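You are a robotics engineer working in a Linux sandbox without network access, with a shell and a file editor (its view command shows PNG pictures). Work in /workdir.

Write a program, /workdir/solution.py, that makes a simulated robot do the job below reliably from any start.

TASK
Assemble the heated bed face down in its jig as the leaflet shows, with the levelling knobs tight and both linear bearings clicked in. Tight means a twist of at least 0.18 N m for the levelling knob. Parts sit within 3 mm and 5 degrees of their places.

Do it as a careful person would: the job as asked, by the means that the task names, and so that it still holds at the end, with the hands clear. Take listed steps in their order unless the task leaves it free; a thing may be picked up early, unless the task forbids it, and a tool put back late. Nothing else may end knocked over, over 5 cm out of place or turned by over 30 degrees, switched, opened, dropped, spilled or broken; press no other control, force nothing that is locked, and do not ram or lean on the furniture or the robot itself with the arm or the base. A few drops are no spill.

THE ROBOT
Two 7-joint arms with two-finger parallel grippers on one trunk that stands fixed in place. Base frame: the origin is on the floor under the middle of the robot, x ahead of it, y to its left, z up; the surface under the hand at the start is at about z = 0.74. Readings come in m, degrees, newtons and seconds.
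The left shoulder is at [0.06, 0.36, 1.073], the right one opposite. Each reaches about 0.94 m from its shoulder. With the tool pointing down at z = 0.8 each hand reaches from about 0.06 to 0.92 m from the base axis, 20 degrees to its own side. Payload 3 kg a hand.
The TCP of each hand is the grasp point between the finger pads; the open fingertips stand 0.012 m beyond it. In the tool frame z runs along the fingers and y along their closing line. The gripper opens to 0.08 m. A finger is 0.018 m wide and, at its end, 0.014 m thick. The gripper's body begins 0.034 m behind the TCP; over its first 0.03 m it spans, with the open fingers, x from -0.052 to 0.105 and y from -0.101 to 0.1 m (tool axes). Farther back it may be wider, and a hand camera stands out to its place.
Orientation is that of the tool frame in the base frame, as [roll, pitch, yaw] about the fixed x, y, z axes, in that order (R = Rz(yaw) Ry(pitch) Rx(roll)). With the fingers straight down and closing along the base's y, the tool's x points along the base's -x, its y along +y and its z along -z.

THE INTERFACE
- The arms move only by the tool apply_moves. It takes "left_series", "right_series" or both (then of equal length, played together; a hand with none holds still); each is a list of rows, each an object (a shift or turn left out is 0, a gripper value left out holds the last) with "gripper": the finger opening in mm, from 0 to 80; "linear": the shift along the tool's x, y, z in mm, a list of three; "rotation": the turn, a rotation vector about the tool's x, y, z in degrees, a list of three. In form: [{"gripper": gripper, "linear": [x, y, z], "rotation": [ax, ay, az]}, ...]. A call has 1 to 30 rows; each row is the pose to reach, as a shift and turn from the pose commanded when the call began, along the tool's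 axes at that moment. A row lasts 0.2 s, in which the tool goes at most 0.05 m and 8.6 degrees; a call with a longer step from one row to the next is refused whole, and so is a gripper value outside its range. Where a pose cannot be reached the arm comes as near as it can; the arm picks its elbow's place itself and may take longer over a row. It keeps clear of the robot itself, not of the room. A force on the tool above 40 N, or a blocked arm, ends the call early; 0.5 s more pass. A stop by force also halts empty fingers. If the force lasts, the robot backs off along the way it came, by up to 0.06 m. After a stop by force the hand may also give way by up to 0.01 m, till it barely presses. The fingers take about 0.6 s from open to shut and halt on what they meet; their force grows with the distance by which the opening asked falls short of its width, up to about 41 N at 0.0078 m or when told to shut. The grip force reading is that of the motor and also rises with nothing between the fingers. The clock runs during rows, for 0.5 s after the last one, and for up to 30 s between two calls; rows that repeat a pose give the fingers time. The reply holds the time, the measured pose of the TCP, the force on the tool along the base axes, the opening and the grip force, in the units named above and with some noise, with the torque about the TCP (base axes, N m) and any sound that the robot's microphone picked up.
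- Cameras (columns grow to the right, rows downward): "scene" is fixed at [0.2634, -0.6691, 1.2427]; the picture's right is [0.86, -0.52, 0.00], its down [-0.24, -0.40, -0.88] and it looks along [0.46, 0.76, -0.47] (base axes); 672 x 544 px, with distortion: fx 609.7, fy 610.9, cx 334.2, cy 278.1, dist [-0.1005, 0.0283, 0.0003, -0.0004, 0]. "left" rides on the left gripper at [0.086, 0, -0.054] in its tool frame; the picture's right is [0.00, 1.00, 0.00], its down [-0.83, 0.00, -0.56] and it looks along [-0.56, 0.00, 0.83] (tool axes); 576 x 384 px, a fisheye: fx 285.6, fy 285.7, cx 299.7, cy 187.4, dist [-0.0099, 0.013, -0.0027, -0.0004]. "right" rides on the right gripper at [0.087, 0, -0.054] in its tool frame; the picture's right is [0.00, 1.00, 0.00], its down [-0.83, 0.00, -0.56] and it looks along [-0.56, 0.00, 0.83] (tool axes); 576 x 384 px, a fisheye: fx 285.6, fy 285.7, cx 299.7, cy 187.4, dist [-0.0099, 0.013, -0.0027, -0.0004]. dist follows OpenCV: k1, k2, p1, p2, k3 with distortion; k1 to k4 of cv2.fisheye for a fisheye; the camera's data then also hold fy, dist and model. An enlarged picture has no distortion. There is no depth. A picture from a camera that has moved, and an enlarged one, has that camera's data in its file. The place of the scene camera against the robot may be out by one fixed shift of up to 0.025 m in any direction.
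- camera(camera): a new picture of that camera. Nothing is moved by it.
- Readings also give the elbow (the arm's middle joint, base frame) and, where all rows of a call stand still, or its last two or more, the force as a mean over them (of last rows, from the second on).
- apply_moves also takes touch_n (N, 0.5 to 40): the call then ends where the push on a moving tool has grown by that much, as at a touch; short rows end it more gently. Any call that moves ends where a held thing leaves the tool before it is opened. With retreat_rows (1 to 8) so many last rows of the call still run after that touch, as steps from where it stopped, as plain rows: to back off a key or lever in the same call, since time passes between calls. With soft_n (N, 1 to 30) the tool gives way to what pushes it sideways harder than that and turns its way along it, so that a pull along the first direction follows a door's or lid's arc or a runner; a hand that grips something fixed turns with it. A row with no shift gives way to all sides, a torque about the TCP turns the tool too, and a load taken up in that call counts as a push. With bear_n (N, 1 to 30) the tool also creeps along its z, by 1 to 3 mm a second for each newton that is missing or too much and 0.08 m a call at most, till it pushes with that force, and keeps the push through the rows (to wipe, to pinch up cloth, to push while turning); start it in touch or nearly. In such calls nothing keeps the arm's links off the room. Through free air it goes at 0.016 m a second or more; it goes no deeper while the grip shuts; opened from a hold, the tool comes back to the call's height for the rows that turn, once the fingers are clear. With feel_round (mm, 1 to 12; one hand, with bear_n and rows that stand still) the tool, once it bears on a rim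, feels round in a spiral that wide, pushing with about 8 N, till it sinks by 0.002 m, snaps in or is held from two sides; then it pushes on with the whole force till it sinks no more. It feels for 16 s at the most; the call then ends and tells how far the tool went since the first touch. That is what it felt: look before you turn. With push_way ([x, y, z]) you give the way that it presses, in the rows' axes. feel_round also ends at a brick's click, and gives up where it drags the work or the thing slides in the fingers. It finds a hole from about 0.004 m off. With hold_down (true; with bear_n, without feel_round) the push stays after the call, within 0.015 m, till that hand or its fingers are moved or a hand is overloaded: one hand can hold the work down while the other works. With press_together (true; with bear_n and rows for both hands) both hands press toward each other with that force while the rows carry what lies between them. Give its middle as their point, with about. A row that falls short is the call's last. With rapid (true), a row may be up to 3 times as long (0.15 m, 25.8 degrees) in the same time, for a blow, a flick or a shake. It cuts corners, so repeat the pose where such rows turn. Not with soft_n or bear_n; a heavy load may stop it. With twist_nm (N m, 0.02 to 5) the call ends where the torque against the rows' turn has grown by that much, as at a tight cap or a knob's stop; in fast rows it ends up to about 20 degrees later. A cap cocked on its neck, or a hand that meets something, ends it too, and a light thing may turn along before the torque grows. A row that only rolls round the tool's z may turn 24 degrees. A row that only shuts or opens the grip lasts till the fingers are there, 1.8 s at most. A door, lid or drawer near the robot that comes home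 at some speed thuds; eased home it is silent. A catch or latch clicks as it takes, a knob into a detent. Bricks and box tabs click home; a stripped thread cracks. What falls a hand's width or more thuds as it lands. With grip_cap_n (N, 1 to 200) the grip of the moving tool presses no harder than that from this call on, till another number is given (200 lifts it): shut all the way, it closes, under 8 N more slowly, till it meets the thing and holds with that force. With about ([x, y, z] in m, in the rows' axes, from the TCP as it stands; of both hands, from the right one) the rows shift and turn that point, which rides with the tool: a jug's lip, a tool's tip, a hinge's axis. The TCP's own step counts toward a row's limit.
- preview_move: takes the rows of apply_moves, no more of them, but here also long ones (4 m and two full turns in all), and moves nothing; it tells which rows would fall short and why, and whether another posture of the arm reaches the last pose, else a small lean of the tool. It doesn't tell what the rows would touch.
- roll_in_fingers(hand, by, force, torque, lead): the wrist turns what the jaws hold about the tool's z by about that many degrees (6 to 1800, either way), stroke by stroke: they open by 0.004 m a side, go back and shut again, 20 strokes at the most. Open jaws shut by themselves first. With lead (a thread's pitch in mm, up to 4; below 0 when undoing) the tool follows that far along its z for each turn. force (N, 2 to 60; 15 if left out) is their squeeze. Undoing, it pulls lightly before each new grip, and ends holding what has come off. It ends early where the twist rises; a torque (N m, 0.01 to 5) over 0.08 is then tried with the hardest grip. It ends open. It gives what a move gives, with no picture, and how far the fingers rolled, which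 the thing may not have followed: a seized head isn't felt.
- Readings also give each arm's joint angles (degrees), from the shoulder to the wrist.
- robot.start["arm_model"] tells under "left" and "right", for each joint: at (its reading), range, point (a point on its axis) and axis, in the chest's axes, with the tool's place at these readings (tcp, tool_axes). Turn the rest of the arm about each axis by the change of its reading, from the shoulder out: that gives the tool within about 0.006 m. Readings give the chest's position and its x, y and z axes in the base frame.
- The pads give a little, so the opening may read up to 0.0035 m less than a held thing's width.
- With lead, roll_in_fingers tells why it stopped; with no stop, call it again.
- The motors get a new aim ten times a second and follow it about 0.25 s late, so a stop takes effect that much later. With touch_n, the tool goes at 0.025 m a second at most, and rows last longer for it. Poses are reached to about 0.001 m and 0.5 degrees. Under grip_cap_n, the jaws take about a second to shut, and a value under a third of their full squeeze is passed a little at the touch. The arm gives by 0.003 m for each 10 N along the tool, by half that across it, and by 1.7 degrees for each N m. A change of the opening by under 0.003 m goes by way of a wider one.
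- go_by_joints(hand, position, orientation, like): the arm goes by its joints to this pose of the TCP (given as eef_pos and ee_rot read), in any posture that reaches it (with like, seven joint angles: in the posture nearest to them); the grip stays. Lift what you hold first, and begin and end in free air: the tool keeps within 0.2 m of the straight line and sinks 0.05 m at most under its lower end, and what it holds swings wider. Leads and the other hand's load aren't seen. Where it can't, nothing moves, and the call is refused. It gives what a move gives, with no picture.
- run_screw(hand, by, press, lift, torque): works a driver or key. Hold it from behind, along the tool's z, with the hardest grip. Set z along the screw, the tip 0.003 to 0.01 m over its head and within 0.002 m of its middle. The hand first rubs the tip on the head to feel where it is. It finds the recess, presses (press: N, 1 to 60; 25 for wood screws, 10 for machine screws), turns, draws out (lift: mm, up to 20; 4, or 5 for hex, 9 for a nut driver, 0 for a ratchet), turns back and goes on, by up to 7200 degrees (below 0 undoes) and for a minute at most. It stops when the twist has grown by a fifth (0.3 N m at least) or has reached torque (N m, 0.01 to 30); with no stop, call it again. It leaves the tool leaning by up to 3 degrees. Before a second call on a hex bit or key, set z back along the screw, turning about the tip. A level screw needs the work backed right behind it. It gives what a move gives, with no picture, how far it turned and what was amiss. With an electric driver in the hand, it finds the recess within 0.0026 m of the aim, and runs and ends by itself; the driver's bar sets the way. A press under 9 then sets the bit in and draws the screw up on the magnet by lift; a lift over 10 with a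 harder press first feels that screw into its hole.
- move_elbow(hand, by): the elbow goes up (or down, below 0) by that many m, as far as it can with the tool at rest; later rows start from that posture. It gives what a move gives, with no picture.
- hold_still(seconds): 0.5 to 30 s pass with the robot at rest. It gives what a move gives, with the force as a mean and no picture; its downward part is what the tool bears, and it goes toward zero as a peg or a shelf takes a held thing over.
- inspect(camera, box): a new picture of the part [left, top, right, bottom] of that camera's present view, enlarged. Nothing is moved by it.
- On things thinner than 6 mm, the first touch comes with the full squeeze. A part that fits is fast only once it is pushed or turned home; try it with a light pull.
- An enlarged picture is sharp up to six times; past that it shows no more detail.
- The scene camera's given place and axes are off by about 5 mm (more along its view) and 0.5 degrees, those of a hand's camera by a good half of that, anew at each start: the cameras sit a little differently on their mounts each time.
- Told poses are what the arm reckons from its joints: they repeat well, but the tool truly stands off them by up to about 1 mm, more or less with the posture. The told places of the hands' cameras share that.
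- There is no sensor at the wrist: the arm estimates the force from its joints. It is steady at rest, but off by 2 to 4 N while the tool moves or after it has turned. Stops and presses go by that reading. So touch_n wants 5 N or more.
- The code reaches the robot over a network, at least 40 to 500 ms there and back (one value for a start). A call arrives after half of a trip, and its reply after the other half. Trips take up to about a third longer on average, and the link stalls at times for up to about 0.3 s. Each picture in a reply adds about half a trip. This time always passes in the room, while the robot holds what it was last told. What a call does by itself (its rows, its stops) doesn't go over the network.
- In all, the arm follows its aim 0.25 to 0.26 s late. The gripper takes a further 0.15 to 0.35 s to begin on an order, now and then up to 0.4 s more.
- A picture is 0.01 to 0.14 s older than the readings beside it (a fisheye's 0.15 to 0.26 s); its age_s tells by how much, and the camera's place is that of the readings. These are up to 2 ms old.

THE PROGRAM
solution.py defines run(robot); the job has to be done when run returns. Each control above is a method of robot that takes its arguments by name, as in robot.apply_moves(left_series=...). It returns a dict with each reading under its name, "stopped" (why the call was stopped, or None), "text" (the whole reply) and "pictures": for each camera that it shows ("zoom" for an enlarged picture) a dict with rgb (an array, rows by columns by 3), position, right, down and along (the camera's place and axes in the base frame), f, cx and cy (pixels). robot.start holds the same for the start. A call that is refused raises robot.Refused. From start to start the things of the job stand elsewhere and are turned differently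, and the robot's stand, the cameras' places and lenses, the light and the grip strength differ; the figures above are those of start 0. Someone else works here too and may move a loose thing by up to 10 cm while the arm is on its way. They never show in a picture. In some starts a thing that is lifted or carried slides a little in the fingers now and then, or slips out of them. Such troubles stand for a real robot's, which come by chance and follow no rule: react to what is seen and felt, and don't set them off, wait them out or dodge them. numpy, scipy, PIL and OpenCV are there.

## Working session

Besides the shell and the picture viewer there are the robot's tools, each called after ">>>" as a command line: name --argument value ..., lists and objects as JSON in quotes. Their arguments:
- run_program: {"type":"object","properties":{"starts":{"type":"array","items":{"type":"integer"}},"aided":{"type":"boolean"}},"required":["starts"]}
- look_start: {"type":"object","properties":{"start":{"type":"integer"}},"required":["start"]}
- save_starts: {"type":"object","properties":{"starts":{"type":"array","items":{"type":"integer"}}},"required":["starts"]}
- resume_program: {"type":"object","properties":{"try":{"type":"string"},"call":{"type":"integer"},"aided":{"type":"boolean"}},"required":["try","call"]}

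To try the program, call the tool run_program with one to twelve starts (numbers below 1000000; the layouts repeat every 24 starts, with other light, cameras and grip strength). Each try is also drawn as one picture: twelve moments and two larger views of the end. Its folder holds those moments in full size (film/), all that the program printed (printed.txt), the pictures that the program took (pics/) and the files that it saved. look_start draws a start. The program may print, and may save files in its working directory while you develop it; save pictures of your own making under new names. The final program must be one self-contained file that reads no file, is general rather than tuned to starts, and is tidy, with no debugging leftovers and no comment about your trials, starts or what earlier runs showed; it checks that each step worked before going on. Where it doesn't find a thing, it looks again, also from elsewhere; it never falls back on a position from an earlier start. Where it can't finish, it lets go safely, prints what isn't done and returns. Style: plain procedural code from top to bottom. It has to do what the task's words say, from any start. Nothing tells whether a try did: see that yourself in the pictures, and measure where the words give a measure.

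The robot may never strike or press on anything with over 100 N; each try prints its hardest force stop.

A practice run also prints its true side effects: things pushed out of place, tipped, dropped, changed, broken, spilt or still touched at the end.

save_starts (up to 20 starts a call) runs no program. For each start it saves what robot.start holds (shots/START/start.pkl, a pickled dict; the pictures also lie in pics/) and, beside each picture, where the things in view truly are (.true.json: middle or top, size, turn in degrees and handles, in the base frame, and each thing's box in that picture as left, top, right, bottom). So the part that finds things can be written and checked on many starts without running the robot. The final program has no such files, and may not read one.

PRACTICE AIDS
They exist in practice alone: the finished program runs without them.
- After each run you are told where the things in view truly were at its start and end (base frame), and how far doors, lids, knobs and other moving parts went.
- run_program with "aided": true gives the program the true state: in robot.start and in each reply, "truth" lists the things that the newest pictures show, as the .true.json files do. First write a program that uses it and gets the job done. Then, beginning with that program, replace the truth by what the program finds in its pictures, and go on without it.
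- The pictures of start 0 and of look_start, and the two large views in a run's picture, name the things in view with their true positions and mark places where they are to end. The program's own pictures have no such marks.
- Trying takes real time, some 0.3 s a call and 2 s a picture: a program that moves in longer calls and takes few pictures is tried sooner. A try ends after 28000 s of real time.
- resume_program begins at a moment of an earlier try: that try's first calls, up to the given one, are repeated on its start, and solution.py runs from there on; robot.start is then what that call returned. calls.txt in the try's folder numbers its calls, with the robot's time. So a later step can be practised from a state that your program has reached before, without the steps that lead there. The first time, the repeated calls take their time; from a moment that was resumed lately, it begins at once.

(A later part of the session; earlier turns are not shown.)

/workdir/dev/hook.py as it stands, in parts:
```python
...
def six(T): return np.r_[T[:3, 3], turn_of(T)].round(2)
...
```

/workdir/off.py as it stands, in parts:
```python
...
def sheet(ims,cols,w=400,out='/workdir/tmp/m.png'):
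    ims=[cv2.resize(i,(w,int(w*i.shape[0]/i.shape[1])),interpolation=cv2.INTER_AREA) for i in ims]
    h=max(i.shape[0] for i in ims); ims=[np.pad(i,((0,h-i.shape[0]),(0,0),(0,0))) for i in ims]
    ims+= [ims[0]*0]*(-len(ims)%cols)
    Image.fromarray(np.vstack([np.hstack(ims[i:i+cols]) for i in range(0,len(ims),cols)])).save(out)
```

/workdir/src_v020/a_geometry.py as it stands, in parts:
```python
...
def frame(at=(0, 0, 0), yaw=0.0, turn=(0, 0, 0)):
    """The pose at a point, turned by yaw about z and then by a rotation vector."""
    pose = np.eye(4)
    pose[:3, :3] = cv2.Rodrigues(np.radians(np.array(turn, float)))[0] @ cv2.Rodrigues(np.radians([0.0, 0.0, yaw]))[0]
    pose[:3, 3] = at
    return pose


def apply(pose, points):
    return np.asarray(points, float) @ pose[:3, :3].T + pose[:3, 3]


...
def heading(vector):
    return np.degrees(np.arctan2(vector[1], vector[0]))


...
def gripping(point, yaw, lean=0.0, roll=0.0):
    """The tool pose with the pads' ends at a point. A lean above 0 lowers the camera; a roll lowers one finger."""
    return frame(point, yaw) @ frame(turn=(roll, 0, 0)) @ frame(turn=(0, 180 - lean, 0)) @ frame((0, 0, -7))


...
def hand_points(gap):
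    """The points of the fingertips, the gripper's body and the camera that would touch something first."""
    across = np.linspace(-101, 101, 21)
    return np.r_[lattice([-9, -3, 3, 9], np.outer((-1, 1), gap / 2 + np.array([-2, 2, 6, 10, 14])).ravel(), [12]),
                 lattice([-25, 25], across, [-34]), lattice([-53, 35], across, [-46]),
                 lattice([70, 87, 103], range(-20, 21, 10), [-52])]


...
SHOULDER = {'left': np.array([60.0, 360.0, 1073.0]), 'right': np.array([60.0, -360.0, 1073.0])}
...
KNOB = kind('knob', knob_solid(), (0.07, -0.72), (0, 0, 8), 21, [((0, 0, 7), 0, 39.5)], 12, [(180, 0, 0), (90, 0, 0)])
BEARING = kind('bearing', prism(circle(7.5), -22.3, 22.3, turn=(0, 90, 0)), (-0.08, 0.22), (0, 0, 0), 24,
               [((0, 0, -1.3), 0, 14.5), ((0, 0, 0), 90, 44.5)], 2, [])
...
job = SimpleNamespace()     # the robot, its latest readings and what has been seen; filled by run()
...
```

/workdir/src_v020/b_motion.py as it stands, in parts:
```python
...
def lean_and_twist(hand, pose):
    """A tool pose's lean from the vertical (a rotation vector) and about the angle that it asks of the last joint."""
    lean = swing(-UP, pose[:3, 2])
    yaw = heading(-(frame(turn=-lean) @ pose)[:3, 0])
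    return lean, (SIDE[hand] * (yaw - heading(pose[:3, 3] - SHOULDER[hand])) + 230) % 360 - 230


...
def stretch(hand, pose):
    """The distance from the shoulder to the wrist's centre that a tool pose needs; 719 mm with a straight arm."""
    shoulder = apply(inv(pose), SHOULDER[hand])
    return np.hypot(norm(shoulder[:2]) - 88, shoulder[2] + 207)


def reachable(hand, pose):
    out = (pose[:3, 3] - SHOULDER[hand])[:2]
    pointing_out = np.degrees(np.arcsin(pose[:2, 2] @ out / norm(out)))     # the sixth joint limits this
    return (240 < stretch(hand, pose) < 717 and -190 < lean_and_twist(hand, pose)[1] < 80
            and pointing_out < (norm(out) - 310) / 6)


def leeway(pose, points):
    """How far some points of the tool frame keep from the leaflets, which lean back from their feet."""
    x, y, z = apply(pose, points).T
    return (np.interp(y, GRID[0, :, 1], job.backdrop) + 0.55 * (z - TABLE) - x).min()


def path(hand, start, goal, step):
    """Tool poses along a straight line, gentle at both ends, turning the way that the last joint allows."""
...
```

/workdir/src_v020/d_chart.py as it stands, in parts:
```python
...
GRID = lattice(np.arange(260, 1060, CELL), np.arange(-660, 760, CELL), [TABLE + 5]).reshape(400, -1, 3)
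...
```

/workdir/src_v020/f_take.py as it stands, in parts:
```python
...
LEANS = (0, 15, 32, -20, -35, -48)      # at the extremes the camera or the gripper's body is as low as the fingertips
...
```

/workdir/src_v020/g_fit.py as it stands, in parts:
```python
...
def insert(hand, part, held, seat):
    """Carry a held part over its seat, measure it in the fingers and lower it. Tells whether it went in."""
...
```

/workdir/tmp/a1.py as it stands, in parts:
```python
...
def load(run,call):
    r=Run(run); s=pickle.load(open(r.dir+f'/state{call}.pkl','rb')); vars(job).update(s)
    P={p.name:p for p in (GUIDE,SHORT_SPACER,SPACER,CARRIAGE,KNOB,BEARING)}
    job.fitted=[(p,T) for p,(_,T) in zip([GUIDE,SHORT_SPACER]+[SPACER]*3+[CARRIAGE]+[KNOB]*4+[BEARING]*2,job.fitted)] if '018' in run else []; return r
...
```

```bash
cd /workdir && cat src/e_locate.py src/f_take.py
```

```text
# ---------------------------------------------------------------- locating things closely

def showing(view, part):
    """About 1 where an enlarged view may show a part of some kind, and 0 elsewhere."""
    image = likeness(view, part.colour)
    return image * (1 - dimness(view) * silhouette(view, BED, job.bed)) if part is CARRIAGE else image


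def shrunk(view, image):
    """An enlarged view at a quarter of its size, with what is not masked of an image as its light."""
    lens = dict(f=view.lens['f'] / 4, cx=(view.lens['cx'] - 1.5) / 4, cy=(view.lens['cy'] - 1.5) / 4)
    light = cv2.resize(image * (view.hidden == 0), None, fx=0.25, fy=0.25, interpolation=cv2.INTER_AREA)
    return SimpleNamespace(eye=view.eye, lens=lens, light=light)


def slide(small, solid, pose, limit):
    """Slide a solid on its level to where it best covers what is bright in a shrunk view: its score and pose."""
    scores = stand_out(small.light, silhouette(small, solid, pose), 6)
    middle = apply(pose, solid.edges[:, 0].mean(0))
    shifts = lattice(*[np.linspace(-limit, limit, 61)] * 2, [0])
    centre = np.array(scores.shape[::-1]) // 2
    scores = sample(scores, centre + project(small, middle + shifts) - project(small, middle))
    return scores.max(), frame(shifts[scores.argmax()]) @ pose


def match(view, part, spot):
    """The best of the ways in which a part may lie near a spot: its score and rough pose."""
    small, rated = shrunk(view, showing(view, part)), []
    for rest, yaw in product(part.rests, range(0, 360, 10)):
        pose = frame(spot, yaw) @ frame(turn=rest) @ frame(-part.middle)
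        rated.append(slide(small, part.solid, raised(pose, floor_at(spot) - lowest(part.solid, pose)), 24))
    return max(rated, key=itemgetter(0))


def refine(views, part, guess, axes, doubt, reach):
    """Fit a part to some views; a bearing, whose sides mirror what is round it, by its black end."""
    if part is BEARING:
        return fit([(view, darkness(view)) for view in views], SEAL, guess, axes, doubt, reach)
    sights = [(view, showing(view, part)) for view in views]
    guesses = [guess @ frame(yaw=yaw) for yaw in ((0, -10, 10) if part is KNOB else (0,))]
    return max((fit(sights, part.solid, guess, axes, doubt, reach) for guess in guesses), key=itemgetter(1))


def measure_loose(view, part, guess):
    """The pose of a loose part that lies about as guessed, and the share of its outline that fits."""
    if part is BEARING:
        if floor_at(guess[:3, 3]) > TABLE:      # neither its grey nor its black stands out there
            return guess, 1.0
        sight = apply(inv(guess), view.eye[:3, 3]) - SEAL.edges[:, 0].mean(0)
        if sight[0] > -0.25 * norm(sight):      # its end is not in view, so only a rough pose is to be had
            score, pose = slide(shrunk(view, showing(view, part)), part.solid, guess, 6)
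            return pose, float(score > 0.15)
        guess = slide(shrunk(view, darkness(view)), SEAL, guess, 9)[1]
    axes = frame(apply(guess, SEAL.edges[:, 0].mean(0) if part is BEARING else part.middle))
    pose, share = refine([view], part, guess, axes, (3, 3, 0.4, 0, 0, 8 * (not part.tube or tilt(guess) > 45)), 40)
    if share < 0.85:
        askew, better = refine([view], part, pose, axes, (4, 4, 5, 12, 12, 8), 40)
        pose, share = (askew, better) if better > share + 0.12 else (pose, share)
    return pose, share


def face_up(views, pose):
    """A knob's pose, turned over if the shading shows its hub on the other face; the outline hardly tells."""
    sights = [apply(inv(pose), view.eye[:3, 3]) - KNOB.middle for view in views]
    rise, view = max(zip([sight[2] / norm(sight) for sight in sights], views), key=lambda pair: abs(pair[0]))
    rings = [np.c_[circle(radius), np.full(48, 13 if rise > 0 else 3.4)] for radius in np.arange(5, 11, 0.5)]
    hub = np.median(np.ptp(sample(np.log(view.light), project(view, apply(pose, rings))), axis=0)) > 0.24
    return pose @ frame((0, 0, 16.4), turn=(180, 0, 0)) if abs(rise) > 0.25 and hub == (rise > 0) else pose


def match_askew(views, part, spot):
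    """The pose of a part that leans or hangs on something near a spot, and the share of its outline that fits."""
    smalls = [shrunk(view, showing(view, part)) for view in views]
    points, cover = (spot + lattice(range(-40, 41, 2), range(-40, 41, 2), range(0, 48, 2))).reshape(41, -1, 3), 0
    for small in smalls:
        blur = small.lens['f'] * part.radius / 2 / norm(spot - small.eye[:3, 3])
        blurred = cv2.GaussianBlur(small.light, (0, 0), blur, borderType=cv2.BORDER_CONSTANT)
        cover += np.log(sample(blurred, project(small, points), 0) + 0.01)
    middle, rated = frame(points.reshape(-1, 3)[cover.argmax()]), []
    for yaw, lean, spin in product(range(0, 360, 20), range(0, 181, 20), range(0, 360 // len(part.twins), 30)):
        pose = middle @ frame(yaw=yaw) @ frame(yaw=spin, turn=(lean, 0, 0)) @ frame(-part.middle)
        if lowest(part.solid, pose) > TABLE - 8:
            score = sum(np.sum(silhouette(small, part.solid, pose) * (small.light - 0.4)) for small in smalls)
            rated.append((score, pose))
    fits = [refine(views, part, pose, middle, (5, 5, 5, 15, 15, 15), 60)
            for score, pose in sorted(rated, key=itemgetter(0))[-6:] if score > 0]
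    return max(fits, key=itemgetter(1), default=(middle, 0))


def look_for(hand, part, spot, margin):
    """An enlarged view round a spot, with the fitted parts of a kind masked."""
    view = look_at(hand, spot, part.radius + margin)
    hide(view, [(other, pose) for other, pose in job.fitted if other is part])
    return view


def locate(hand, part, spot):
    """The pose of a loose part near the spot that a hand hovers over, or None. In doubt it looks from two sides."""
    view = look_for(hand, part, spot, 28)
    score, pose = match(view, part, spot)
    if part is BEARING:
        return pose if score > 0.15 else None
    if part is KNOB:
        pose = face_up([view], pose)
    pose, share = measure_loose(view, part, raised(pose, floor_at(spot) - lowest(part.solid, pose)))
    if share > 0.8 and score > 0.15:
        return pose
    views = [look_for(hand, part, spot + 20 * UP, 45)]
    hover(hand, spot, tool(hand)[2, 3] - TABLE, -90)
    views.append(look_for(hand, part, spot + 20 * UP, 45))
    pose, share = match_askew(views, part, spot)
    if share < 0.62:
        return None
    return face_up(views, pose) if part is KNOB else pose


def measure_held(hand, part, held):
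    """The pose of a held part in the tool frame, from a guess of it, or None."""
    pose = tool(hand) @ held
    spots = [((x, y, 3), 28) for x, y in SCREWS] if part is CARRIAGE else [(part.middle, part.radius + 12)]
    views = [look_at(hand, apply(pose, point), radius) for point, radius in spots]
    axes = tool(hand) @ frame((0, 0, 7))
    as_taken, slid = (0.4 if part.tube else 2, 1, 2, 1, 3, 3 if part is KNOB else 1), (5, 1.5, 5, 3, 15, 3)
    for doubt, reach in ((as_taken, 40), (slid, 90)):
        seen, share = refine(views, part, pose, axes, doubt, reach)
        if share > 0.75:
            return inv(tool(hand)) @ seen
    return None


def sight_bed(hand, yaw, height):
    """The bed's pose by its four edges, as seen from over its middle, or None."""
    travel(hand, job.bed @ frame((0, 0, height), yaw * SIDE[hand]) @ DOWN)
    views = [look_at(hand, apply(job.bed, (x, y, 3)), 45) for x, y in circle(88, count=4)]
    pose, share = fit([(view, -view.light) for view in views], BED, job.bed, job.bed, (5, 5, 2, 0, 0, 2), 40)
    return pose if share > 0.5 and abs(pose[2, 3] - TABLE) < 3 else None


def measure_bed(hand):
    """Locate the bed anew, since it has some play in its jig."""
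    for yaw, height in ((-90, 150), (0, 170), (-45, 190)):
        pose = sight_bed(hand, yaw, height)
        if pose is not None:
            job.bed = pose
            return
    raise Unfinished('the bed is not seen lying in its jig')


def align_camera(hand):
    """Correct the tilt of a hand's camera by how far the bed seems to shift when the hand turns half round."""
    sightings = [sight_bed(hand, yaw, 150) for yaw in (10, -170)]
    if all(pose is not None for pose in sightings):
        first, second = apply(inv(tool(hand)), [pose[:3, 3] for pose in sightings])
        job.mount[hand] = frame(turn=swing(second, first + second)) @ job.mount[hand]


def measure_fitted(hand, part, seat):
    """The pose of a part that lies in its seat or has caught above it, or None."""
    travel(hand, raised(seat @ part.hold, 55))
    view = look_at(hand, apply(seat, part.middle), min(part.radius + 20, 62))
    fits = []
    for height in np.arange(0, entry_height(part, seat) + 3, 5):
        guess = raised(seat, height)
        doubt = (2, 2, 4, 4, 4, 5) if height else (0.7, 0.7, 0.5, 1, 1, 4)
        if part is CARRIAGE:
            pose, share = fit([(view, darkness(view))], CLIPS, guess, guess, doubt, 16)
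        else:
            pose, share = refine([view], part, guess, guess, doubt, 24)
        fits.append((share - 0.1 * (height > 0), pose))
    share, pose = max(fits, key=itemgetter(0))
    return pose if share > 0.5 else None


def within(part, off, shift, turn):
    """Whether a part's offset from a pose is small; a round part may be spun about its axis."""
    return norm(off[:3, 3]) < shift and (tilt(off) if len(part.twins) > 2 else norm(turn_of(off))) < turn


def overlook(hand):
    """Two views of the whole bed, from places that are the same each time."""
    views = []
    for yaw in (0, -90):
        travel(hand, job.bed @ frame((0, 0, 170), yaw * SIDE[hand]) @ DOWN)
        views.append(look_at(hand, apply(job.bed, (0, 0, 24)), 125))
    return views


def spot_stray(before, after):
    """The pose of a bearing that has come to lie on the assembly between two sets of views, or None."""
    rated, floor = [], floor_at(GRID)
    for level in TABLE + np.array([10.5, 31.5, 36, 40, 44]):
        points, change = GRID * (1, 1, 0) + level * UP, 0
        for pair in zip(before, after):
            old, new = (sample(np.log(view.light), project(view, points)) for view in pair)
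            change += np.clip(abs(new - old - np.median((new - old)[floor > TABLE])) / 0.25 - 0.2, 0, 1) / len(before)
        for yaw in range(0, 180, 10):
            score = stand_out(change, footprint(BEARING.solid, frame(yaw=yaw), 24), 4, 0.7)
            score *= (floor > TABLE) & (floor < level - 7)
            rated.append((score.max(), frame(points.reshape(-1, 3)[score.argmax()], yaw)))
    score, pose = max(rated, key=itemgetter(0))
    return pose if score > 0.25 else None


# ---------------------------------------------------------------- taking a part

LEANS = (0, 15, 32, -20, -35, -48)      # at the extremes the camera or the gripper's body is as low as the fingertips
SIDESTEPS = ((0, 0), (-12, 0), (12, 0), (0, -14), (0, 14), (0, -27), (0, 27))   # (roll, shift along the closing line)


def relief():
    """A chart of how high things stand over the table, or may stand where they are not known."""
    image = clutter(job.chart) * np.where(abs(GRID[..., 1] - job.bed[1, 3]) < 520, 42, 75)
    image = np.where(floor_at(GRID) > TABLE, floor_at(GRID) - TABLE, image)
    known = [apply(job.bed, [(x, y, SCREW_TOP)]) for x, y in SCREWS]
    known += [apply(pose, (CLIPS if part is CARRIAGE else part.solid).edges[:, 0]) for part, pose in job.fitted]
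    points, tops = np.concatenate(known), np.zeros_like(image)
    np.maximum.at(tops, tuple(np.int32(cells(points) + 0.5).T[::-1]), points[:, 2] - TABLE + 6)
    return cv2.GaussianBlur(np.float32(np.maximum(image, maximum_filter(tops, 5))), (0, 0), 1.0)


def crowding(heights, pose, opening):
    """About how many of the hand's lowest points would be inside something."""
    points = apply(pose, hand_points(opening))
    return np.clip((TABLE + sample(heights, cells(points), 75) - points[:, 2]) / 8, 0, 1).sum()


def righting(held):
    """The lean of the tool that brings a held part nearest to upright, and the tilt that is then left."""
    lean = np.clip(heading((-held[2, 2], -held[0, 2])), min(LEANS), max(LEANS))
    return lean, tilt(gripping((0, 0, 0), 0, lean) @ held)


def plan_grip(hand, fitter, part, pose, failed):
    """The best grip of a hand on a part as it lies, given the tool poses that have failed, or None.

    It is ready if the part can be fitted with it; otherwise it serves to bring the part nearer or to right it.
    """
    heights, floor, options = relief(), lowest(part.solid, pose), []
    for twin, (point, yaw, width), lean, (roll, shift) in product(part.twins, part.grips, LEANS, SIDESTEPS):
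        lying, opening = pose @ twin, width + 10 + 2 * abs(shift)
        across, contact = (lying @ gripping(point, yaw))[:3, 1], apply(lying, point)
        ready = (hand, (point, yaw, width), lean, roll, shift) == (fitter, part.grips[0], 0, 0, 0) and tilt(lying) < 8
        centred = lying @ part.hold if ready else gripping(contact, heading(across) - 90, lean, roll)
        points = hand_points(opening)
        lift = max(0, max(floor + 1, contact[2] - 6.5) - apply(centred, points)[:, 2].min())
        grip, held = raised(centred, lift) @ frame((0, shift, 0)), inv(raised(centred, lift)) @ lying
        if opening <= 80 and lift < 8.5 and abs(across[2]) < 0.5 and reachable(hand, grip) and leeway(grip, points) > 3:
            x, y, z = apply(held, part.solid.edges[:, 0]).T
            under_fingers = np.any((abs(x) < 9) & (z < 11) & (abs(abs(y) - width / 2 - 11) < 7))
            cost = (crowding(heights, grip, opening) + 10 * under_fingers + 3 * (not ready) + 3 * abs(across[2])
                    + righting(held)[1] / 6 + abs(lean) / 25 + abs(roll) * width / 50 + 1.6 * abs(shift) ** 0.5
                    + strain(hand, grip) ** 2 / 2 + max(0, stretch(hand, grip) - 705) / 10
                    + max(0, 15 - leeway(grip, points)) / 8
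                    + 4 * sum(norm((grip - other)[:3] * (20, 20, 20, 1)) < 10 for other in failed))
            options.append((cost, SimpleNamespace(hand=hand, pose=grip, lying=lying, held=held, width=width,
                                                  opening=opening, ready=ready)))
    return min(options, key=itemgetter(0))[1] if options else None


def pick(hand, part, grip):
    """Look at a part once more from above a planned grip, take it and lift it. Tells whether it is held."""
    if not travel(hand, raised(grip.pose, max(58, 1.35 * part.radius))):
        return False
    pose, share = measure_loose(look_at(hand, apply(grip.lying, part.middle), part.radius + 14), part, grip.lying)
    if share < 0.6:
        return False
    goal = pose @ inv(grip.lying) @ grip.pose
    play(hand, [grip.opening])
    if fly(hand, raised(goal, 22)):
        creep(hand, goal)
    if norm((tool(hand) - goal)[:3, 3]) < 4.5:
        play(hand, [0], grip_cap_n=200)
        if abs(gap(hand) - grip.width) < 3.5 and fly(hand, cruising(raised(goal, 20)), step=20) and holding(hand):
            return True
    let_go(hand)
    return False


def plan_set_down(hand, fitter, part, held):
    """A tool pose that sets a held part down on a free spot, as upright as can be and handy for the fitter."""
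    heights, lean, options = relief(), righting(held)[0], []
    room = cv2.distanceTransform(np.uint8((heights < 12) & (floor_at(GRID) == TABLE)), cv2.DIST_L2, 5) * CELL
    spots = lattice(range(400, 640, 20), range(-400, 401, 20), [TABLE + 10])
    spots = spots[[all(handy(h, spot, 700) for h in (hand, fitter)) for spot in spots]]
    cramp = np.maximum(0, part.radius + 60 - sample(room, cells(spots))) / 6
    cramp += norm(spots - tool(hand)[:3, 3], axis=1) / 300
    for k, yaw in product(np.argsort(cramp)[:15], range(0, 360, 15)):
        pose = gripping(spots[k], yaw, lean)
        pose = raised(pose, TABLE - min(lowest(part.solid, pose @ held), apply(pose, hand_points(0))[:, 2].min() - 1))
        if reachable(hand, pose):
            awkward = min(strain(fitter, pose @ held @ twin @ part.hold) for twin in part.twins[:12])
            options.append((cramp[k] + crowding(heights, pose, gap(hand) + 10) + strain(hand, pose) / 2
                            + 2 * awkward ** 2, pose))
    if not options:
        raise Unfinished(f'there is no free spot for the {part.name}')
    return min(options, key=itemgetter(0))[1]


def set_down(hand, fitter, part, held):
    """Set a held part down on a free spot, which is looked at from above first."""
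    seen = measure_held(hand, part, held)
    held = held if seen is None else seen
    load = apply(held, part.solid.edges[::20, 0])
    for _ in range(3):
        goal = plan_set_down(hand, fitter, part, held)
        if not travel(hand, cruising(goal), load):
            break
        paint_chart(look(hand), (part, tool(hand) @ held))
        if sample(relief(), cells(apply(goal, load)), 75).max() < 20:
            if fly(hand, raised(goal, 24), step=20):
                creep(hand, raised(goal, -1))
            let_go(hand)
            return
    put_down(hand)


def put_down(hand):
    """Lower what a hand may hold till it rests, and let go."""
    if holding(hand):
        creep(hand, raised(job.aim[hand], TABLE - tool(hand)[2, 3]), 7, 2)
    let_go(hand)


def handy(hand, spot, distance):
    return norm((spot - SHOULDER[hand])[:2]) < distance and spot[1] * SIDE[hand] > -190


def best_spot(part, fitter, misses):
    """The chart's most promising place for a part, given the places where taking one has failed, or None."""
    rated = [(min(score, 0.4) - 0.18 * sum(norm(spot - miss) < 20 for miss in misses), spot)
             for score, spot in spot_parts(part)]
    rated = [(score + 0.15 * (floor_at(spot) > TABLE) - norm(spot - SHOULDER[fitter]) / 5000, spot)
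             for score, spot in rated if score > 0.1]
    return max(rated, key=itemgetter(0))[1] if rated else None


def take(fitter, part):
    """Get a part of a kind into the fitter's hand, in the grip for fitting it. Gives its pose in the tool frame."""
    misses, failed, height = [], [], 85 + 0.9 * part.radius
    for _ in range(20):
        spot = best_spot(part, fitter, misses)
        if spot is None:
            survey()
            misses = []
            continue
        nearer = min(SIDE, key=lambda h: norm(spot - SHOULDER[h]))
        hand = fitter if handy(fitter, spot, 780) else nearer
        view = glance(hand, spot, height)
        pose = locate(hand, part, spot)
        misses.append(spot)
        if pose is None:
            continue
        wipe_chart(view, part, pose)
        grip = plan_grip(hand, fitter, part, pose, failed) or plan_grip(OTHER[hand], fitter, part, pose, failed)
        hand = grip.hand if grip else hand
        if grip and pick(hand, part, grip):
            if grip.ready:
                return grip.held
            set_down(hand, fitter, part, grip.held)
            misses.pop()
        elif grip:
            failed.append(grip.pose)
        glance(hand, tool(hand)[:3, 3] if grip else spot, height)
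    raise Unfinished(f'no {part.name} could be found and taken')


def retrieve_bearing(hand, before):
    """Put a bearing that has fallen on the assembly back on the table, given views from before its fall."""
    failed = []
    for _ in range(4):
        pose = spot_stray(before, overlook(hand))
        grip = None if pose is None else plan_grip(hand, None, BEARING, pose, failed)
        if grip is None:
            return
        if pick(hand, BEARING, grip):
            set_down(hand, hand, BEARING, grip.held)
        failed.append(grip.pose)
```

```bash
cd /workdir && cat src/g_fit.py dev/hook.py dev/drop.py tmp/a1.py off.py
```

```text
# ---------------------------------------------------------------- fitting a part

def plan_seat(part, place):
    """The hand that fits a part at a place on the bed, and that place turned as suits the hand."""
    options = []
    for hand, twin in product(SIDE, part.twins):
        pose = job.bed @ place @ twin @ part.hold
        room = leeway(pose, hand_points(50))
        if tilt(twin) < 1 and reachable(hand, pose) and room > 0:
            cost = (3 * (hand == 'right') + strain(hand, pose) + max(0, 25 - room) / 8
                    + max(0, stretch(hand, pose) - 711))
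            options.append((cost, hand, place @ twin))
    if not options:
        raise Unfinished(f'no hand reaches the place of the {part.name}')
    return min(options, key=itemgetter(0))[1:]


def height_over(hand, pose):
    return tool(hand)[2, 3] - pose[2, 3]


def stir(hand, end, radius):
    """Circle over a tool pose with a light push, so that a part which rests on a rim finds its way in."""
    pressed = raised(end, height_over(hand, end) - 4)
    play(hand, [pressed] + [frame((x, y, 0)) @ pressed for x, y in circle(radius, count=10)] + [pressed])


def sink(hand, end, stages):
    """Lower a held part to a tool pose by stages, each a little past a height at which it may catch."""
    for height in stages:
        for radius in (1.5, 2.2, 3.0, None):
            creep(hand, raised(end, height))
            if height_over(hand, end) < max(height, 1.3) + 1.5:
                break
            if radius is None or not holding(hand):
                return False
            stir(hand, end, radius)
        end = frame((*(tool(hand) - end)[:2, 3], 0)) @ end
    return holding(hand)


def click_in(hand, end):
    """Press a held bearing into its clips till it is heard to snap in."""
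    for depth, radius in ((2.5, 0), (5, 1.2), (5, 2.0), (9, 0)):
        creep(hand, raised(end, -depth), 8 + depth)
        if radius and holding(hand) and not clicked():
            stir(hand, end, radius)
        if clicked() or not holding(hand):
            break
    return clicked()


def clicked():
    """Whether a bearing was heard to snap in, and not to pop out again."""
    return max(job.heard.rfind('snap'), job.heard.rfind('click')) > job.heard.rfind('pop')


def entry_height(part, seat):
    """The height over its seat at which a part meets the screw or the clips."""
    return 10 if part is BEARING else job.bed[2, 3] + SCREW_TOP - seat[2, 3]


def insert(hand, part, held, seat):
    """Carry a held part over its seat, measure it in the fingers and lower it. Tells whether it went in."""
    entry = entry_height(part, seat)
    for _ in range(3):
        if not travel(hand, cruising(raised(seat @ inv(held), entry + 12)), apply(held, part.solid.edges[::20, 0])):
            return False
        held = measure_held(hand, part, held) if holding(hand) else None
        if held is None or not within(part, held @ part.hold, 7, 10):
            return False
        end = seat @ inv(held)
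        if not fly(hand, raised(end, entry + 4), step=10):
            return False
        if part is BEARING:
            went_in = click_in(hand, end)
        elif part is KNOB:
            went_in = sink(hand, raised(end, THREAD), [3.5, -2.5])
        elif part is SHORT_SPACER:  # the fingers stay above the cable channel; it slides down the rest by itself
            went_in = sink(hand, end, [entry - 5, 10])
        else:
            went_in = sink(hand, end, [entry - 5.5, -2.5])
        if went_in or not holding(hand):
            return went_in
    return False


def tighten(hand, seat, height):
    """Run the knob between the fingers down its screw from a height. Tells whether it stood the twist that is tight.

    The squeeze is limited, so the fingers slip before the thread suffers. The torque reading has an offset that
    changes with the arm's posture, so the twist is taken as what goes when the fingers open, over several strokes.
    """
    def free(angle):
        pose = seat @ KNOB.hold @ frame(yaw=angle)
        return strain(hand, pose) < 1.2 and leeway(pose, hand_points(50)) > 3

    def rolled(start, end, rate, height, drop=0.0):
        shares = np.linspace(0, 1, int(abs(end - start) / rate - 0.01) + 2)[1:]
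        return [raised(axis, height - s * drop) @ frame(yaw=start + s * (end - start)) for s in shares]

    def tight():
        return sum(twist >= TIGHT for twist in twists[-6:]) >= 4

    first = -30 * len(list(takewhile(free, range(-30, -151, -30))))
    last = max(first + 30, 30 * len(list(takewhile(free, range(30, min(first + 181, 151), 30)))))
    axis, twists = seat @ KNOB.hold, []
    axis[:2, 3] = tool(hand)[:2, 3]
    play(hand, [tool(hand), 49, *path(hand, tool(hand), raised(axis, height), 5)])
    while len(twists) < 24 and not tight():
        back = rolled(heading((inv(axis) @ job.aim[hand])[:3, 0]), first, 22.5, height)
        if not (play(hand, [*back, back[-1], 0], grip_cap_n=30) and holding(hand)):
            return False
        stroke = min(last - first, max(height / PITCH * 360 + 1, 35 + 10 * (len(twists) % 3)))
        drop = min(stroke / 360 * PITCH, height)
        turned = play(hand, rolled(first, first + stroke, 15 if height else 10, height - 1, drop))
        height, shut = height - drop, job.readings[hand + '_ft_torque'][2]
        play(hand, [49])
        if height <= 0:
            twists.append(shut - job.readings[hand + '_ft_torque'][2])
        elif not turned:
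            return False
    if 'crack' in job.heard:
        raise Unfinished('a thread was heard to strip')
    return tight()


def bring(hand, part, seat):
    """Fetch a part, put it in its seat and let go. Tells whether it was felt or heard to go home."""
    held = take(hand, part)
    home = insert(hand, part, held, seat)
    if home and part is KNOB:
        home = tighten(hand, seat, THREAD)
    elif not home and holding(hand):
        fly(hand, cruising(raised(tool(hand), 10)), step=10)
        set_down(hand, hand, part, held)
        return False
    let_go(hand)
    return home


def mend(hand, part, pose, seat):
    """Take hold of a part that is on its place but not home, and finish it. Tells whether it went home."""
    height = pose[2, 3] - seat[2, 3]
    grip = (raised(seat, height) if len(part.twins) > 2 else pose) @ part.hold
    play(hand, [part.grips[0][2] + 8])
    home = fly(hand, raised(grip, 22)) and creep(hand, grip) and play(hand, [0]) and holding(hand)
    if home and part is KNOB:
        home = tighten(hand, seat, np.clip(height, 0, THREAD))
    elif home and part is BEARING:
        home = click_in(hand, seat @ part.hold)
    elif home:
        home = insert(hand, part, inv(part.hold), seat)
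    let_go(hand)
    return home


def fit_part(part, place):
    """Fit one part at a place on the bed and check it."""
    hand, place = plan_seat(part, place)
    before = overlook(hand) if part is BEARING else None
    pose, job.heard = None, ''
    for _ in range(7):
        measure_bed(hand)
        seat = job.bed @ place
        home = bring(hand, part, seat) if pose is None else mend(hand, part, pose, seat)
        pose = measure_fitted(hand, part, seat)
        fast = clicked() if part is BEARING else home or part is not KNOB
        if pose is not None and fast and within(part, inv(seat) @ pose, 2.8, 4.5):
            job.fitted.append((part, seat))
            return
        if pose is None:
            if part is BEARING:
                retrieve_bearing(hand, before)
            survey()
    raise Unfinished(f'the {part.name} would not go in')


# ---------------------------------------------------------------- the job

def find_bed():
    for _ in range(3):
        survey()
        pose = spot_bed()
        if pose is not None:
            job.bed = pose
            job.backdrop = spot_backdrop()
            return
    raise Unfinished('the jig is not found')


def run(robot):
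    job.robot, job.readings, job.heard = robot, dict(robot.start), ''
    job.aim = {hand: tool(hand) for hand in SIDE}
    job.lens = {hand: robot.start['pictures'][hand] for hand in SIDE}
    job.wood = {hand: np.float32(np.median(job.lens[hand]['rgb'][20:200, 100:480], axis=(0, 1))) for hand in SIDE}
    job.mount = {hand: MOUNT for hand in SIDE}
    job.bed, job.backdrop, job.fitted, job.surveys = frame(), GRID[-1, :, 0], [], 0

    steps = [(GUIDE, frame((*SCREWS[0], 3), -90)), (SHORT_SPACER, frame((*SCREWS[0], 6)))]
    steps += [(SPACER, frame((x, y, 3))) for x, y in SCREWS[1:]]
    steps += [(CARRIAGE, frame((0, 0, 21), -90))]
    steps += [(KNOB, frame((x, y, 24))) for x, y in SCREWS]
    steps += [(BEARING, frame((x, 0, 34.5), -90)) for x in (37, -37)]
    try:
        find_bed()
        hand = plan_seat(*steps[0])[0]
        align_camera(hand)
        for part, place in steps:
            fit_part(part, place)
        measure_bed(hand)
        print('The heated bed is assembled.')
    except (Unfinished, robot.Refused) as reason:
        print(f'Stopped: {reason}. Not done:', ', '.join(part.name for part, _ in steps[len(job.fitted):]))
        for hand in SIDE:
            job.aim[hand] = tool(hand)
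            put_down(hand)
    for hand in SIDE:
        park(hand)


# ======== development hook ========
import pickle as _pickle, traceback as _tb, os as _os, sys as _sys
np.set_printoptions(precision=1, suppress=True, linewidth=220)
_D = SimpleNamespace(n=0, k=0, pic=0, out=None, log=[], truth=None)
_MAXBAD = 6
def six(T): return np.r_[T[:3, 3], turn_of(T)].round(2)
def say(*a):
    print(*a, file=_D.out, flush=True)
def _who(n=3):
    return '<'.join([f.name for f in _tb.extract_stack()[::-1] if f.name[0] not in '<_' and f.name not in ('play', 'run', 'send', 'fit', 'run_path')][:n])
class _Proxy:
    def __init__(s, r): s.r = r; s.start = r.start; s.Refused = r.Refused
    def __getattr__(s, name):
        def _f(**kw):
            _D.n += 1
            r = getattr(s.r, name)(**kw)
            _D.pic += bool(r.get('pictures'))
            _D.log.append((name, kw, {k: v for k, v in r.items() if k not in ('pictures',)}, _D.pic, list(r.get('pictures', {}))))
            h = kw.get('hand') or ('left' if 'left_series' in kw else 'right' if 'right_series' in kw else None)
            if h and 'clock' in r:
                ex = ' | '.join(l.split('; the commanded')[0].replace('the force on the tool changed by as much as was asked', 'touch') for l in r['text'].split('\n') if not l.startswith(('stops so far', 'left_', 'right_', 'chest', 'clock', 'left joints', 'right joints')))
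                q = r[h+'_joint angles']
                say(f"#{_D.n} {r['clock']:.0f} {h[0]} {_who()} {np.array(r[h+'_eef_pos'])*1000} F={np.round(r[h+'_force']).astype(int)} Tz={r[h+'_ft_torque'][2]} g={r[h+'_finger_gap']*1000:.1f}/{r[h+'_finger_force']:.0f} q={q[2]:.0f},{q[6]:.0f} {'!! '+ex if ex else ''}")
            return r
        return _f
_fit = fit
def fit(sights, solid, guess, axes, doubt, reach):
    T, q = _fit(sights, solid, guess, axes, doubt, reach)
    _D.k += 1
    if not ('measure_fitted' in _who(3) and doubt[0] > 1.5 and q < .6): say(f"  fit{_D.k} pic{_D.pic} {_who(2)} at={T[:3,3]} d={six(inv(axes) @ T @ inv(guess) @ axes)} q={q:.2f}")
    ims = []
    if 'measure_fitted' in _who(3) and doubt[0] > 1.5 and q < .6: return T, q
    for v, _ in sights:
        im = (255 * (np.asarray(v.lens['rgb']) / 255) ** .75).astype(np.uint8)
        for p in outline(v, solid, T)[1]:
            cv2.circle(im, tuple(np.int32(p * 16).tolist()), 14, (0, 255, 0), -1, cv2.LINE_AA, 4)
        ims.append(cv2.resize(im, (576, 576)) if len(sights) > 1 else im)
    cv2.imwrite(f'fit{_D.k:03d}_{_who(1)}.jpg', (np.vstack([np.hstack(ims[:2]), np.hstack(ims[2:])]) if len(ims) == 4 else np.hstack(ims))[..., ::-1], [1, 80])
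    return T, q
def _short(a):
    if isinstance(a, np.ndarray): return f'{a[:3,3]}y{heading(a[:3,0]):.0f}t{tilt(a):.0f}' if a.shape == (4, 4) else str(a) if a.size < 7 else '..'
    if isinstance(a, SimpleNamespace): return getattr(a, 'name', None) or ('..' if hasattr(a, 'light') or hasattr(a, 'faces') else ' '.join(f'{k}={_short(v)}' for k, v in vars(a).items() if k not in ('hand', 'lying', 'width')))
    if isinstance(a, (tuple, list)): return '(' + ', '.join(_short(x) for x in a[:6]) + ')'
    return f'{a:.2f}' if isinstance(a, (float, np.floating)) else str(a)
def _wrap(name):
    g = globals()[name]
    def _f(*a, **k):
        if name == 'fit_part':
            say(f'== call {_D.n} {_short(a)}'); _D.bad = 0; _D.s0 = job.surveys
            _pickle.dump({k: v for k, v in vars(job).items() if k != 'robot'}, open(f'state{_D.n}.pkl', 'wb'))
        if name == 'best_spot' and job.surveys - _D.s0 > _MAXBAD: raise Unfinished('dev stop surveys')
        r = g(*a, **k)
        say(f'  > {name}{_short(a)} -> {_short(r)}')
        if name == 'measure_fitted' and (r is None or not within(a[1], inv(a[2]) @ r, 2.8, 4.5)):
            _D.bad = getattr(_D, 'bad', 0) + 1
            if _D.bad >= _MAXBAD: raise Unfinished('dev stop')
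        return r
    globals()[name] = _f
for _n in 'fit_part plan_seat best_spot click_in match match_askew face_up plan_grip plan_set_down pick set_down insert sink tighten spot_stray bring mend measure_fitted'.split():
    if _n in globals(): _wrap(_n)
_run = run
def run(robot):
    _D.out = open('trace.txt', 'w')
    proxy = _Proxy(robot)
    if robot.start.get('clock', 1) > 0:
        path = open('/workdir/tmp/resume.txt').read().strip()
        state = _pickle.load(open('/workdir/runs/' + path, 'rb'))
        proxy.start = {**state['readings'], 'pictures': state['lens']}
        done, inner = list(state['fitted']), globals()['fit_part']
        def _load():
            vars(job).update(state); job.fitted = []
            job.readings.update(robot.start)
        def _skip(part, place):
            if len(job.fitted) < len(done): job.fitted.append((part, done[len(job.fitted)][1]))
            else: inner(part, place)
        globals().update(find_bed=_load, fit_part=_skip, align_camera=lambda h: None)
        _D.n = int(path.split('state')[1].split('.')[0])
    try:
        _run(proxy)
    finally:
        _pickle.dump(dict(start={k: v for k, v in robot.start.items()}, log=_D.log, truth=_D.truth, **{k: getattr(job, k) for k in ('wood', 'mount') if hasattr(job, k)}), open('calls.pkl', 'wb'))

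# inject one drop per chosen part near its seat
_insert = insert
def insert(hand, part, held, seat):
    if not hasattr(_D, 'rng'):
        _D.rng = np.random.default_rng(int(job.wood['left'].sum() * 7 + job.bed[1, 3]) + _SEED); _D.dropped = set()
    k = len(job.fitted)
    if k == 5 and _D.rng.random() < .5: _D.dropped.add(k)
    if k not in _D.dropped and k in _DROPS:
        _D.dropped.add(k)
        rng = _D.rng
        goal = cruising(seat @ inv(held)); d = (tool(hand) - goal)[:3, 3] * (1, 1, 0)
        back = 0 if rng.random() < .3 else rng.uniform(15, 110)
        way = d / norm(d)
        if not travel(hand, frame(way * (back + 45 * (back > 0))) @ goal, apply(held, part.solid.edges[::20, 0])): return False
        step = inv(job.aim[hand])[:3, :3] @ (-way * 20 * (back > 0))
        send('apply_moves', **{hand + '_series': [dict(linear=(step * (i + 1)).tolist(), gripper=gap(hand) + 20) for i in range(4)]})
        job.aim[hand] = tool(hand); send('hold_still', seconds=1.0)
        nm = part.name.split()[-1]
        say('  DROP', part.name, round(back), [(t['centre'], t['yaw'], t['tilt']) for t in job.readings.get('truth', []) if nm in t['name']])
        return False
    return _insert(hand, part, held, seat)
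_fp = fit_part
def fit_part(part, place):
    try: _fp(part, place)
    except Unfinished as e:
        say('  FAIL', part.name, e); print('FAIL', len(job.fitted), part.name, e)
        if part is CARRIAGE: raise
        for hand in SIDE: put_down(hand)
        job.fitted.append((part, job.bed @ place))
_SEED = 0
_DROPS = (0, 1, 2, 4, 5, 6, 9, 10, 11)
import sys,time; sys.path.insert(0,'/workdir')
from off import *
def load(run,call):
    r=Run(run); s=pickle.load(open(r.dir+f'/state{call}.pkl','rb')); vars(job).update(s)
    P={p.name:p for p in (GUIDE,SHORT_SPACER,SPACER,CARRIAGE,KNOB,BEARING)}
    job.fitted=[(p,T) for p,(_,T) in zip([GUIDE,SHORT_SPACER]+[SPACER]*3+[CARRIAGE]+[KNOB]*4+[BEARING]*2,job.fitted)] if '018' in run else []; return r
if __name__=='__main__':
  ims=[]
  for run,call,part,ks,spot in (('018_start29',951,KNOB,(298,299),(614,96,745)),('018_start35',853,KNOB,(268,269),(650,172,745)),('018_start3',310,SPACER,(136,122),(638,112,745)),('018_start29',116,SHORT_SPACER,(69,55),(748,120,745))):
    r=load(run,call); vs=[r.view(k) for k in ks]; t=time.time()
    pose,q=match_askew(vs,part,np.array(spot,float))
    if part is KNOB: pose=face_up(vs,pose)
    print(run,apply(pose,part.middle),tilt(pose),q,time.time()-t); ims+=[draw(v,[(part.solid,pose)]) for v in vs]
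  sheet(ims,4,330)
"""offline helpers: rebuild views of a run"""
import pickle, glob, json, re, sys, numpy as np, cv2
from PIL import Image
sys.path.insert(0,'/workdir')
src=''.join(open(f).read() for f in sorted(glob.glob('/workdir/src/*.py')))
open('/workdir/tmp/plain.py','w').write(src)
exec(compile(src,'/workdir/tmp/plain.py','exec'))
np.set_printoptions(precision=2, suppress=True, linewidth=220)
def six(T): return np.r_[T[:3, 3], turn_of(T)].round(2)
class Run:
    def __init__(s,name):
        s.dir=glob.glob(f'/workdir/runs/{name}*')[0] if not glob.glob(f'/workdir/runs/{name}') else f'/workdir/runs/{name}'
        d=pickle.load(open(s.dir+'/calls.pkl','rb')); s.start=d['start']; s.log=d['log']; s.d=d
        s.files=[f for f in sorted(glob.glob(s.dir+'/pics/*.png'),key=lambda f:int(f.split('/')[-1].split('_')[0])) if '/000_' not in f]
        rd=dict(s.start); s.pics=[]
        for name,kw,r,k,keys in s.log:
            rd={**rd,**r}
            if keys: s.pics.append((kw['camera'],rd))
        for k in ('wood','mount'):
            if k in d: setattr(job,k,d[k])
    def picture(s,k):
        f=s.files[k-1]; p=json.load(open(f[:-4]+'.json')); p['rgb']=np.array(Image.open(f).convert('RGB')); return p
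    def view(s,k):
        h,job.readings=s.pics[k-1]; s.hand=h
        return make_view(h,s.picture(k))
def draw(v,items,gamma=.75):
    im=(255*(np.asarray(v.lens['rgb'])/255)**gamma).astype(np.uint8)
    for solid,T in items:
        for p in outline(v,solid,T)[1]: cv2.circle(im,tuple(np.int32(p*16).tolist()),14,(0,255,0),-1,cv2.LINE_AA,4)
    return im
def grey(a,lo=0,hi=1): return np.repeat(np.uint8(np.clip((np.float32(a)-lo)/(hi-lo),0,1)*255)[...,None],3,2)
def sheet(ims,cols,w=400,out='/workdir/tmp/m.png'):
    ims=[cv2.resize(i,(w,int(w*i.shape[0]/i.shape[1])),interpolation=cv2.INTER_AREA) for i in ims]
    h=max(i.shape[0] for i in ims); ims=[np.pad(i,((0,h-i.shape[0]),(0,0),(0,0))) for i in ims]
    ims+= [ims[0]*0]*(-len(ims)%cols)
    Image.fromarray(np.vstack([np.hstack(ims[i:i+cols]) for i in range(0,len(ims),cols)])).save(out)
```

```bash
cd /workdir && ls runs | grep 020 | head -20; for s in 12 20 18; do echo == $s; grep -n "plan_grip.*None" runs/020_start$s/trace.txt | head -4; ls runs/020_start$s | grep state; done
```

```text
020_start12
020_start13
020_start14
020_start15
020_start16
020_start17
020_start18
020_start19
020_start20
020_start21
020_start22
020_start23
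== 12
644:  > plan_grip(right, left, knob, [ 924.8 -243.5  740. ]y14t0, ()) -> None
645:  > plan_grip(left, left, knob, [ 924.8 -243.5  740. ]y14t0, ()) -> None
665:  > plan_grip(right, left, knob, [ 924.1 -243.9  740. ]y13t0, ()) -> None
666:  > plan_grip(left, left, knob, [ 924.1 -243.9  740. ]y13t0, ()) -> None
state105.pkl
state130.pkl
state184.pkl
state209.pkl
state237.pkl
state317.pkl
state33.pkl
state416.pkl
state513.pkl
state80.pkl
== 20
478:  > plan_grip(right, left, knob, [ 916.2 -176.3  739.9]y7t0, ([703.5 295.6 753.8]y120t180)) -> None
479:  > plan_grip(left, left, knob, [ 916.2 -176.3  739.9]y7t0, ([703.5 295.6 753.8]y120t180)) -> None
595:  > plan_grip(right, left, knob, [ 915.4 -176.8  739.8]y7t0, ()) -> None
596:  > plan_grip(left, left, knob, [ 915.4 -176.8  739.8]y7t0, ()) -> None
state110.pkl
state137.pkl
state184.pkl
state212.pkl
state292.pkl
state33.pkl
state369.pkl
state480.pkl
state58.pkl
state85.pkl
== 18
1007:  > plan_grip(right, left, bearing, [ 898.8 -114.8  747.5]y10t0, ()) -> None
1008:  > plan_grip(left, left, bearing, [ 898.8 -114.8  747.5]y10t0, ()) -> None
state106.pkl
state153.pkl
state178.pkl
state225.pkl
state253.pkl
state33.pkl
state513.pkl
state59.pkl
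state659.pkl
state733.pkl
state832.pkl
state860.pkl
```

```bash
cd /workdir && ls runs/020_start12 | grep -v "^fit" | head -40; ls runs/020_start12/film; ls shots; cat tr.py
```

```text
calls.pkl
calls.txt
film
film.png
pics
printed.txt
solution.py
state105.pkl
state130.pkl
state184.pkl
state209.pkl
state237.pkl
state317.pkl
state33.pkl
state416.pkl
state513.pkl
state80.pkl
trace.txt
00_0s.png
01_37s.png
02_87s.png
03_129s.png
04_183s.png
05_283s.png
06_396s.png
07_606s.png
08_714s.png
09_837s.png
10_1032s.png
11_1189s.png
0
1
10
11
2
3
4
5
6
7
8
9
import json,glob,pickle,sys
def truth(s):
    out=[]
    for c in ('scene','left','right'):
        for t in json.load(open(f'shots/{s}/pics/000_{c}.true.json'))['things']:
            if not any(o['name']==t['name'] and o.get('centre')==t.get('centre') for o in out): out.append(t)
    return out
if __name__=='__main__':
  for s in sys.argv[1:]:
    st=pickle.load(open(f'shots/{s}/start.pkl','rb'))
    print(s, st['left_eef_pos'],st['right_eef_pos'],st['chest position'],st['pictures']['scene']['position'])
    print('   ','; '.join(f"{t['name'].replace('silicone ','').replace('levelling ','').replace('linear ','')} {t['centre'][0]:.2f},{t['centre'][1]:.2f},{t['foot_top_z'][0]:.3f} {t['yaw']:.0f}"+(f" tilt{t['tilt']}" if t['tilt'] else '') for t in truth(s)))
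```

```bash
cd /workdir && cat > tmp/b1.py <<'E'
import sys; sys.path.insert(0,'/workdir/tmp')
from a1 import *
ims=[]
for run,call,part,pose in (('020_start12',513,KNOB,frame((924.8,-243.5,740),14)),('020_start20',480,KNOB,frame((916,-176.5,740),7)),('020_start18',860,BEARING,frame((898.8,-114.8,747.5),10))):
    r=load(run,call)
    print(run,'bed',six(job.bed),'dist',norm((pose[:3,3]-SHOULDER['right'])[:2]))
    ys=np.arange(-400,100,20); print(dict(zip(ys.tolist(),np.interp(ys,GRID[0,:,1],job.backdrop).astype(int).tolist())))
    best=[]
    hand='right'
    for twin,(point,yaw,width),lean in product(part.twins,part.grips,LEANS):
        lying=pose@twin; across, contact = (lying @ gripping(point, yaw))[:3, 1], apply(lying, point)
        g=gripping(contact,heading(across)-90,lean)
        best.append((round(stretch(hand,g)),round(heading(across)-90),lean,round(lean_and_twist(hand,g)[1]),round(leeway(g,hand_points(width+10))),bool(reachable(hand,g))))
    print(sorted(best)[:14])
    ims.append(np.array(Image.open(sorted(glob.glob(r.dir+'/film/*'))[0]).convert('RGB')))
    c=job.chart; im=np.dstack([c.light*(1+c.colour[...,0]*.66),c.light*(1-c.colour.sum(2)/3),c.light*(1+c.colour[...,1]*.66)]); im=np.uint8(np.clip(im*150,0,255)).copy()
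    for j,x in enumerate(job.backdrop): im[min(399,int((x-260)/2)),j]=(255,0,0)
    ims.append(im[::-1,::-1])
sheet(ims,2,640)
E
python3 tmp/b1.py
```

```text
020_start12 bed [655.34  90.96 739.83   0.    -0.    -0.15] dist 872.6117636154121
{-400: 1058, -380: 1058, -360: 1058, -340: 1058, -320: 1058, -300: 1058, -280: 1058, -260: 1058, -240: 1058, -220: 1058, -200: 1058, -180: 840, -160: 836, -140: 836, -120: 834, -100: 834, -80: 834, -60: 834, -40: 832, -20: 832, 0: 832, 20: 832, 40: 832, 60: 832, 80: 830}
[(700, -166, -48, -186, -27, True), (702, -196, -48, -156, -74, True), (707, -166, -35, -186, -37, True), (711, -136, -48, -217, 25, False), (711, 14, 32, -6, -44, True), (713, -196, -35, -156, -84, True), (717, -16, 32, 24, -89, True), (721, -136, -35, -216, 11, False), (725, 44, 32, -36, -2, False), (734, -226, -48, -126, -123, False), (734, -166, -20, -186, -51, False), (738, -196, -20, -156, -96, False), (741, -226, -35, -126, -129, False), (744, -46, 32, 54, -131, False)]
020_start20 bed [654.17 142.45 739.55   0.    -0.    -0.06] dist 875.4474570184095
{-400: 804, -380: 804, -360: 950, -340: 1036, -320: 1058, -300: 1058, -280: 1058, -260: 1058, -240: 1058, -220: 1058, -200: 1058, -180: 1058, -160: 1058, -140: 1058, -120: 834, -100: 830, -80: 830, -60: 830, -40: 830, -20: 830, 0: 830, 20: 830, 40: 830, 60: 830, 80: 830}
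[(703, -173, -48, -175, -35, True), (706, -143, -48, -205, 9, False), (710, -173, -35, -175, -45, True), (712, -203, -48, -145, -84, True), (714, 7, 32, 5, -51, True), (716, -143, -35, -205, -5, False), (720, 37, 32, -25, -17, False), (723, -203, -35, -145, -92, False), (727, -23, 32, 35, -97, False), (736, -173, -20, -175, -58, False), (739, -113, -48, 125, 76, False), (741, -143, -20, -205, -81, False), (746, -113, -35, 125, 80, False), (747, -203, -20, -145, -104, False)]
020_start18 bed [654.63 139.96 739.86   0.    -0.    -0.23] dist 873.9041595049196
{-400: 800, -380: 802, -360: 954, -340: 1052, -320: 1058, -300: 1058, -280: 1058, -260: 1058, -240: 1058, -220: 1058, -200: 1058, -180: 1058, -160: 1058, -140: 1058, -120: 1058, -100: 1058, -80: 1058, -60: 776, -40: 776, -20: 776, 0: 776, 20: 778, 40: 780, 60: 780, 80: 782}
[(702, -170, -48, -174, -70, True), (709, -170, -35, -174, -81, True), (713, 10, 32, 6, -87, True), (735, -170, -20, -174, -94, False), (748, 10, 15, 6, -112, False), (791, -260, 15, -84, -176, False), (791, -80, -20, 96, -86, False), (793, -260, 32, -84, 68, False), (794, -260, 0, -84, -180, False), (794, -170, 0, -174, -116, False), (794, -80, 0, 96, -183, False), (794, 10, 0, 6, -135, False), (795, -80, -35, 96, -71, False), (802, -80, -48, 96, 49, False)]
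```

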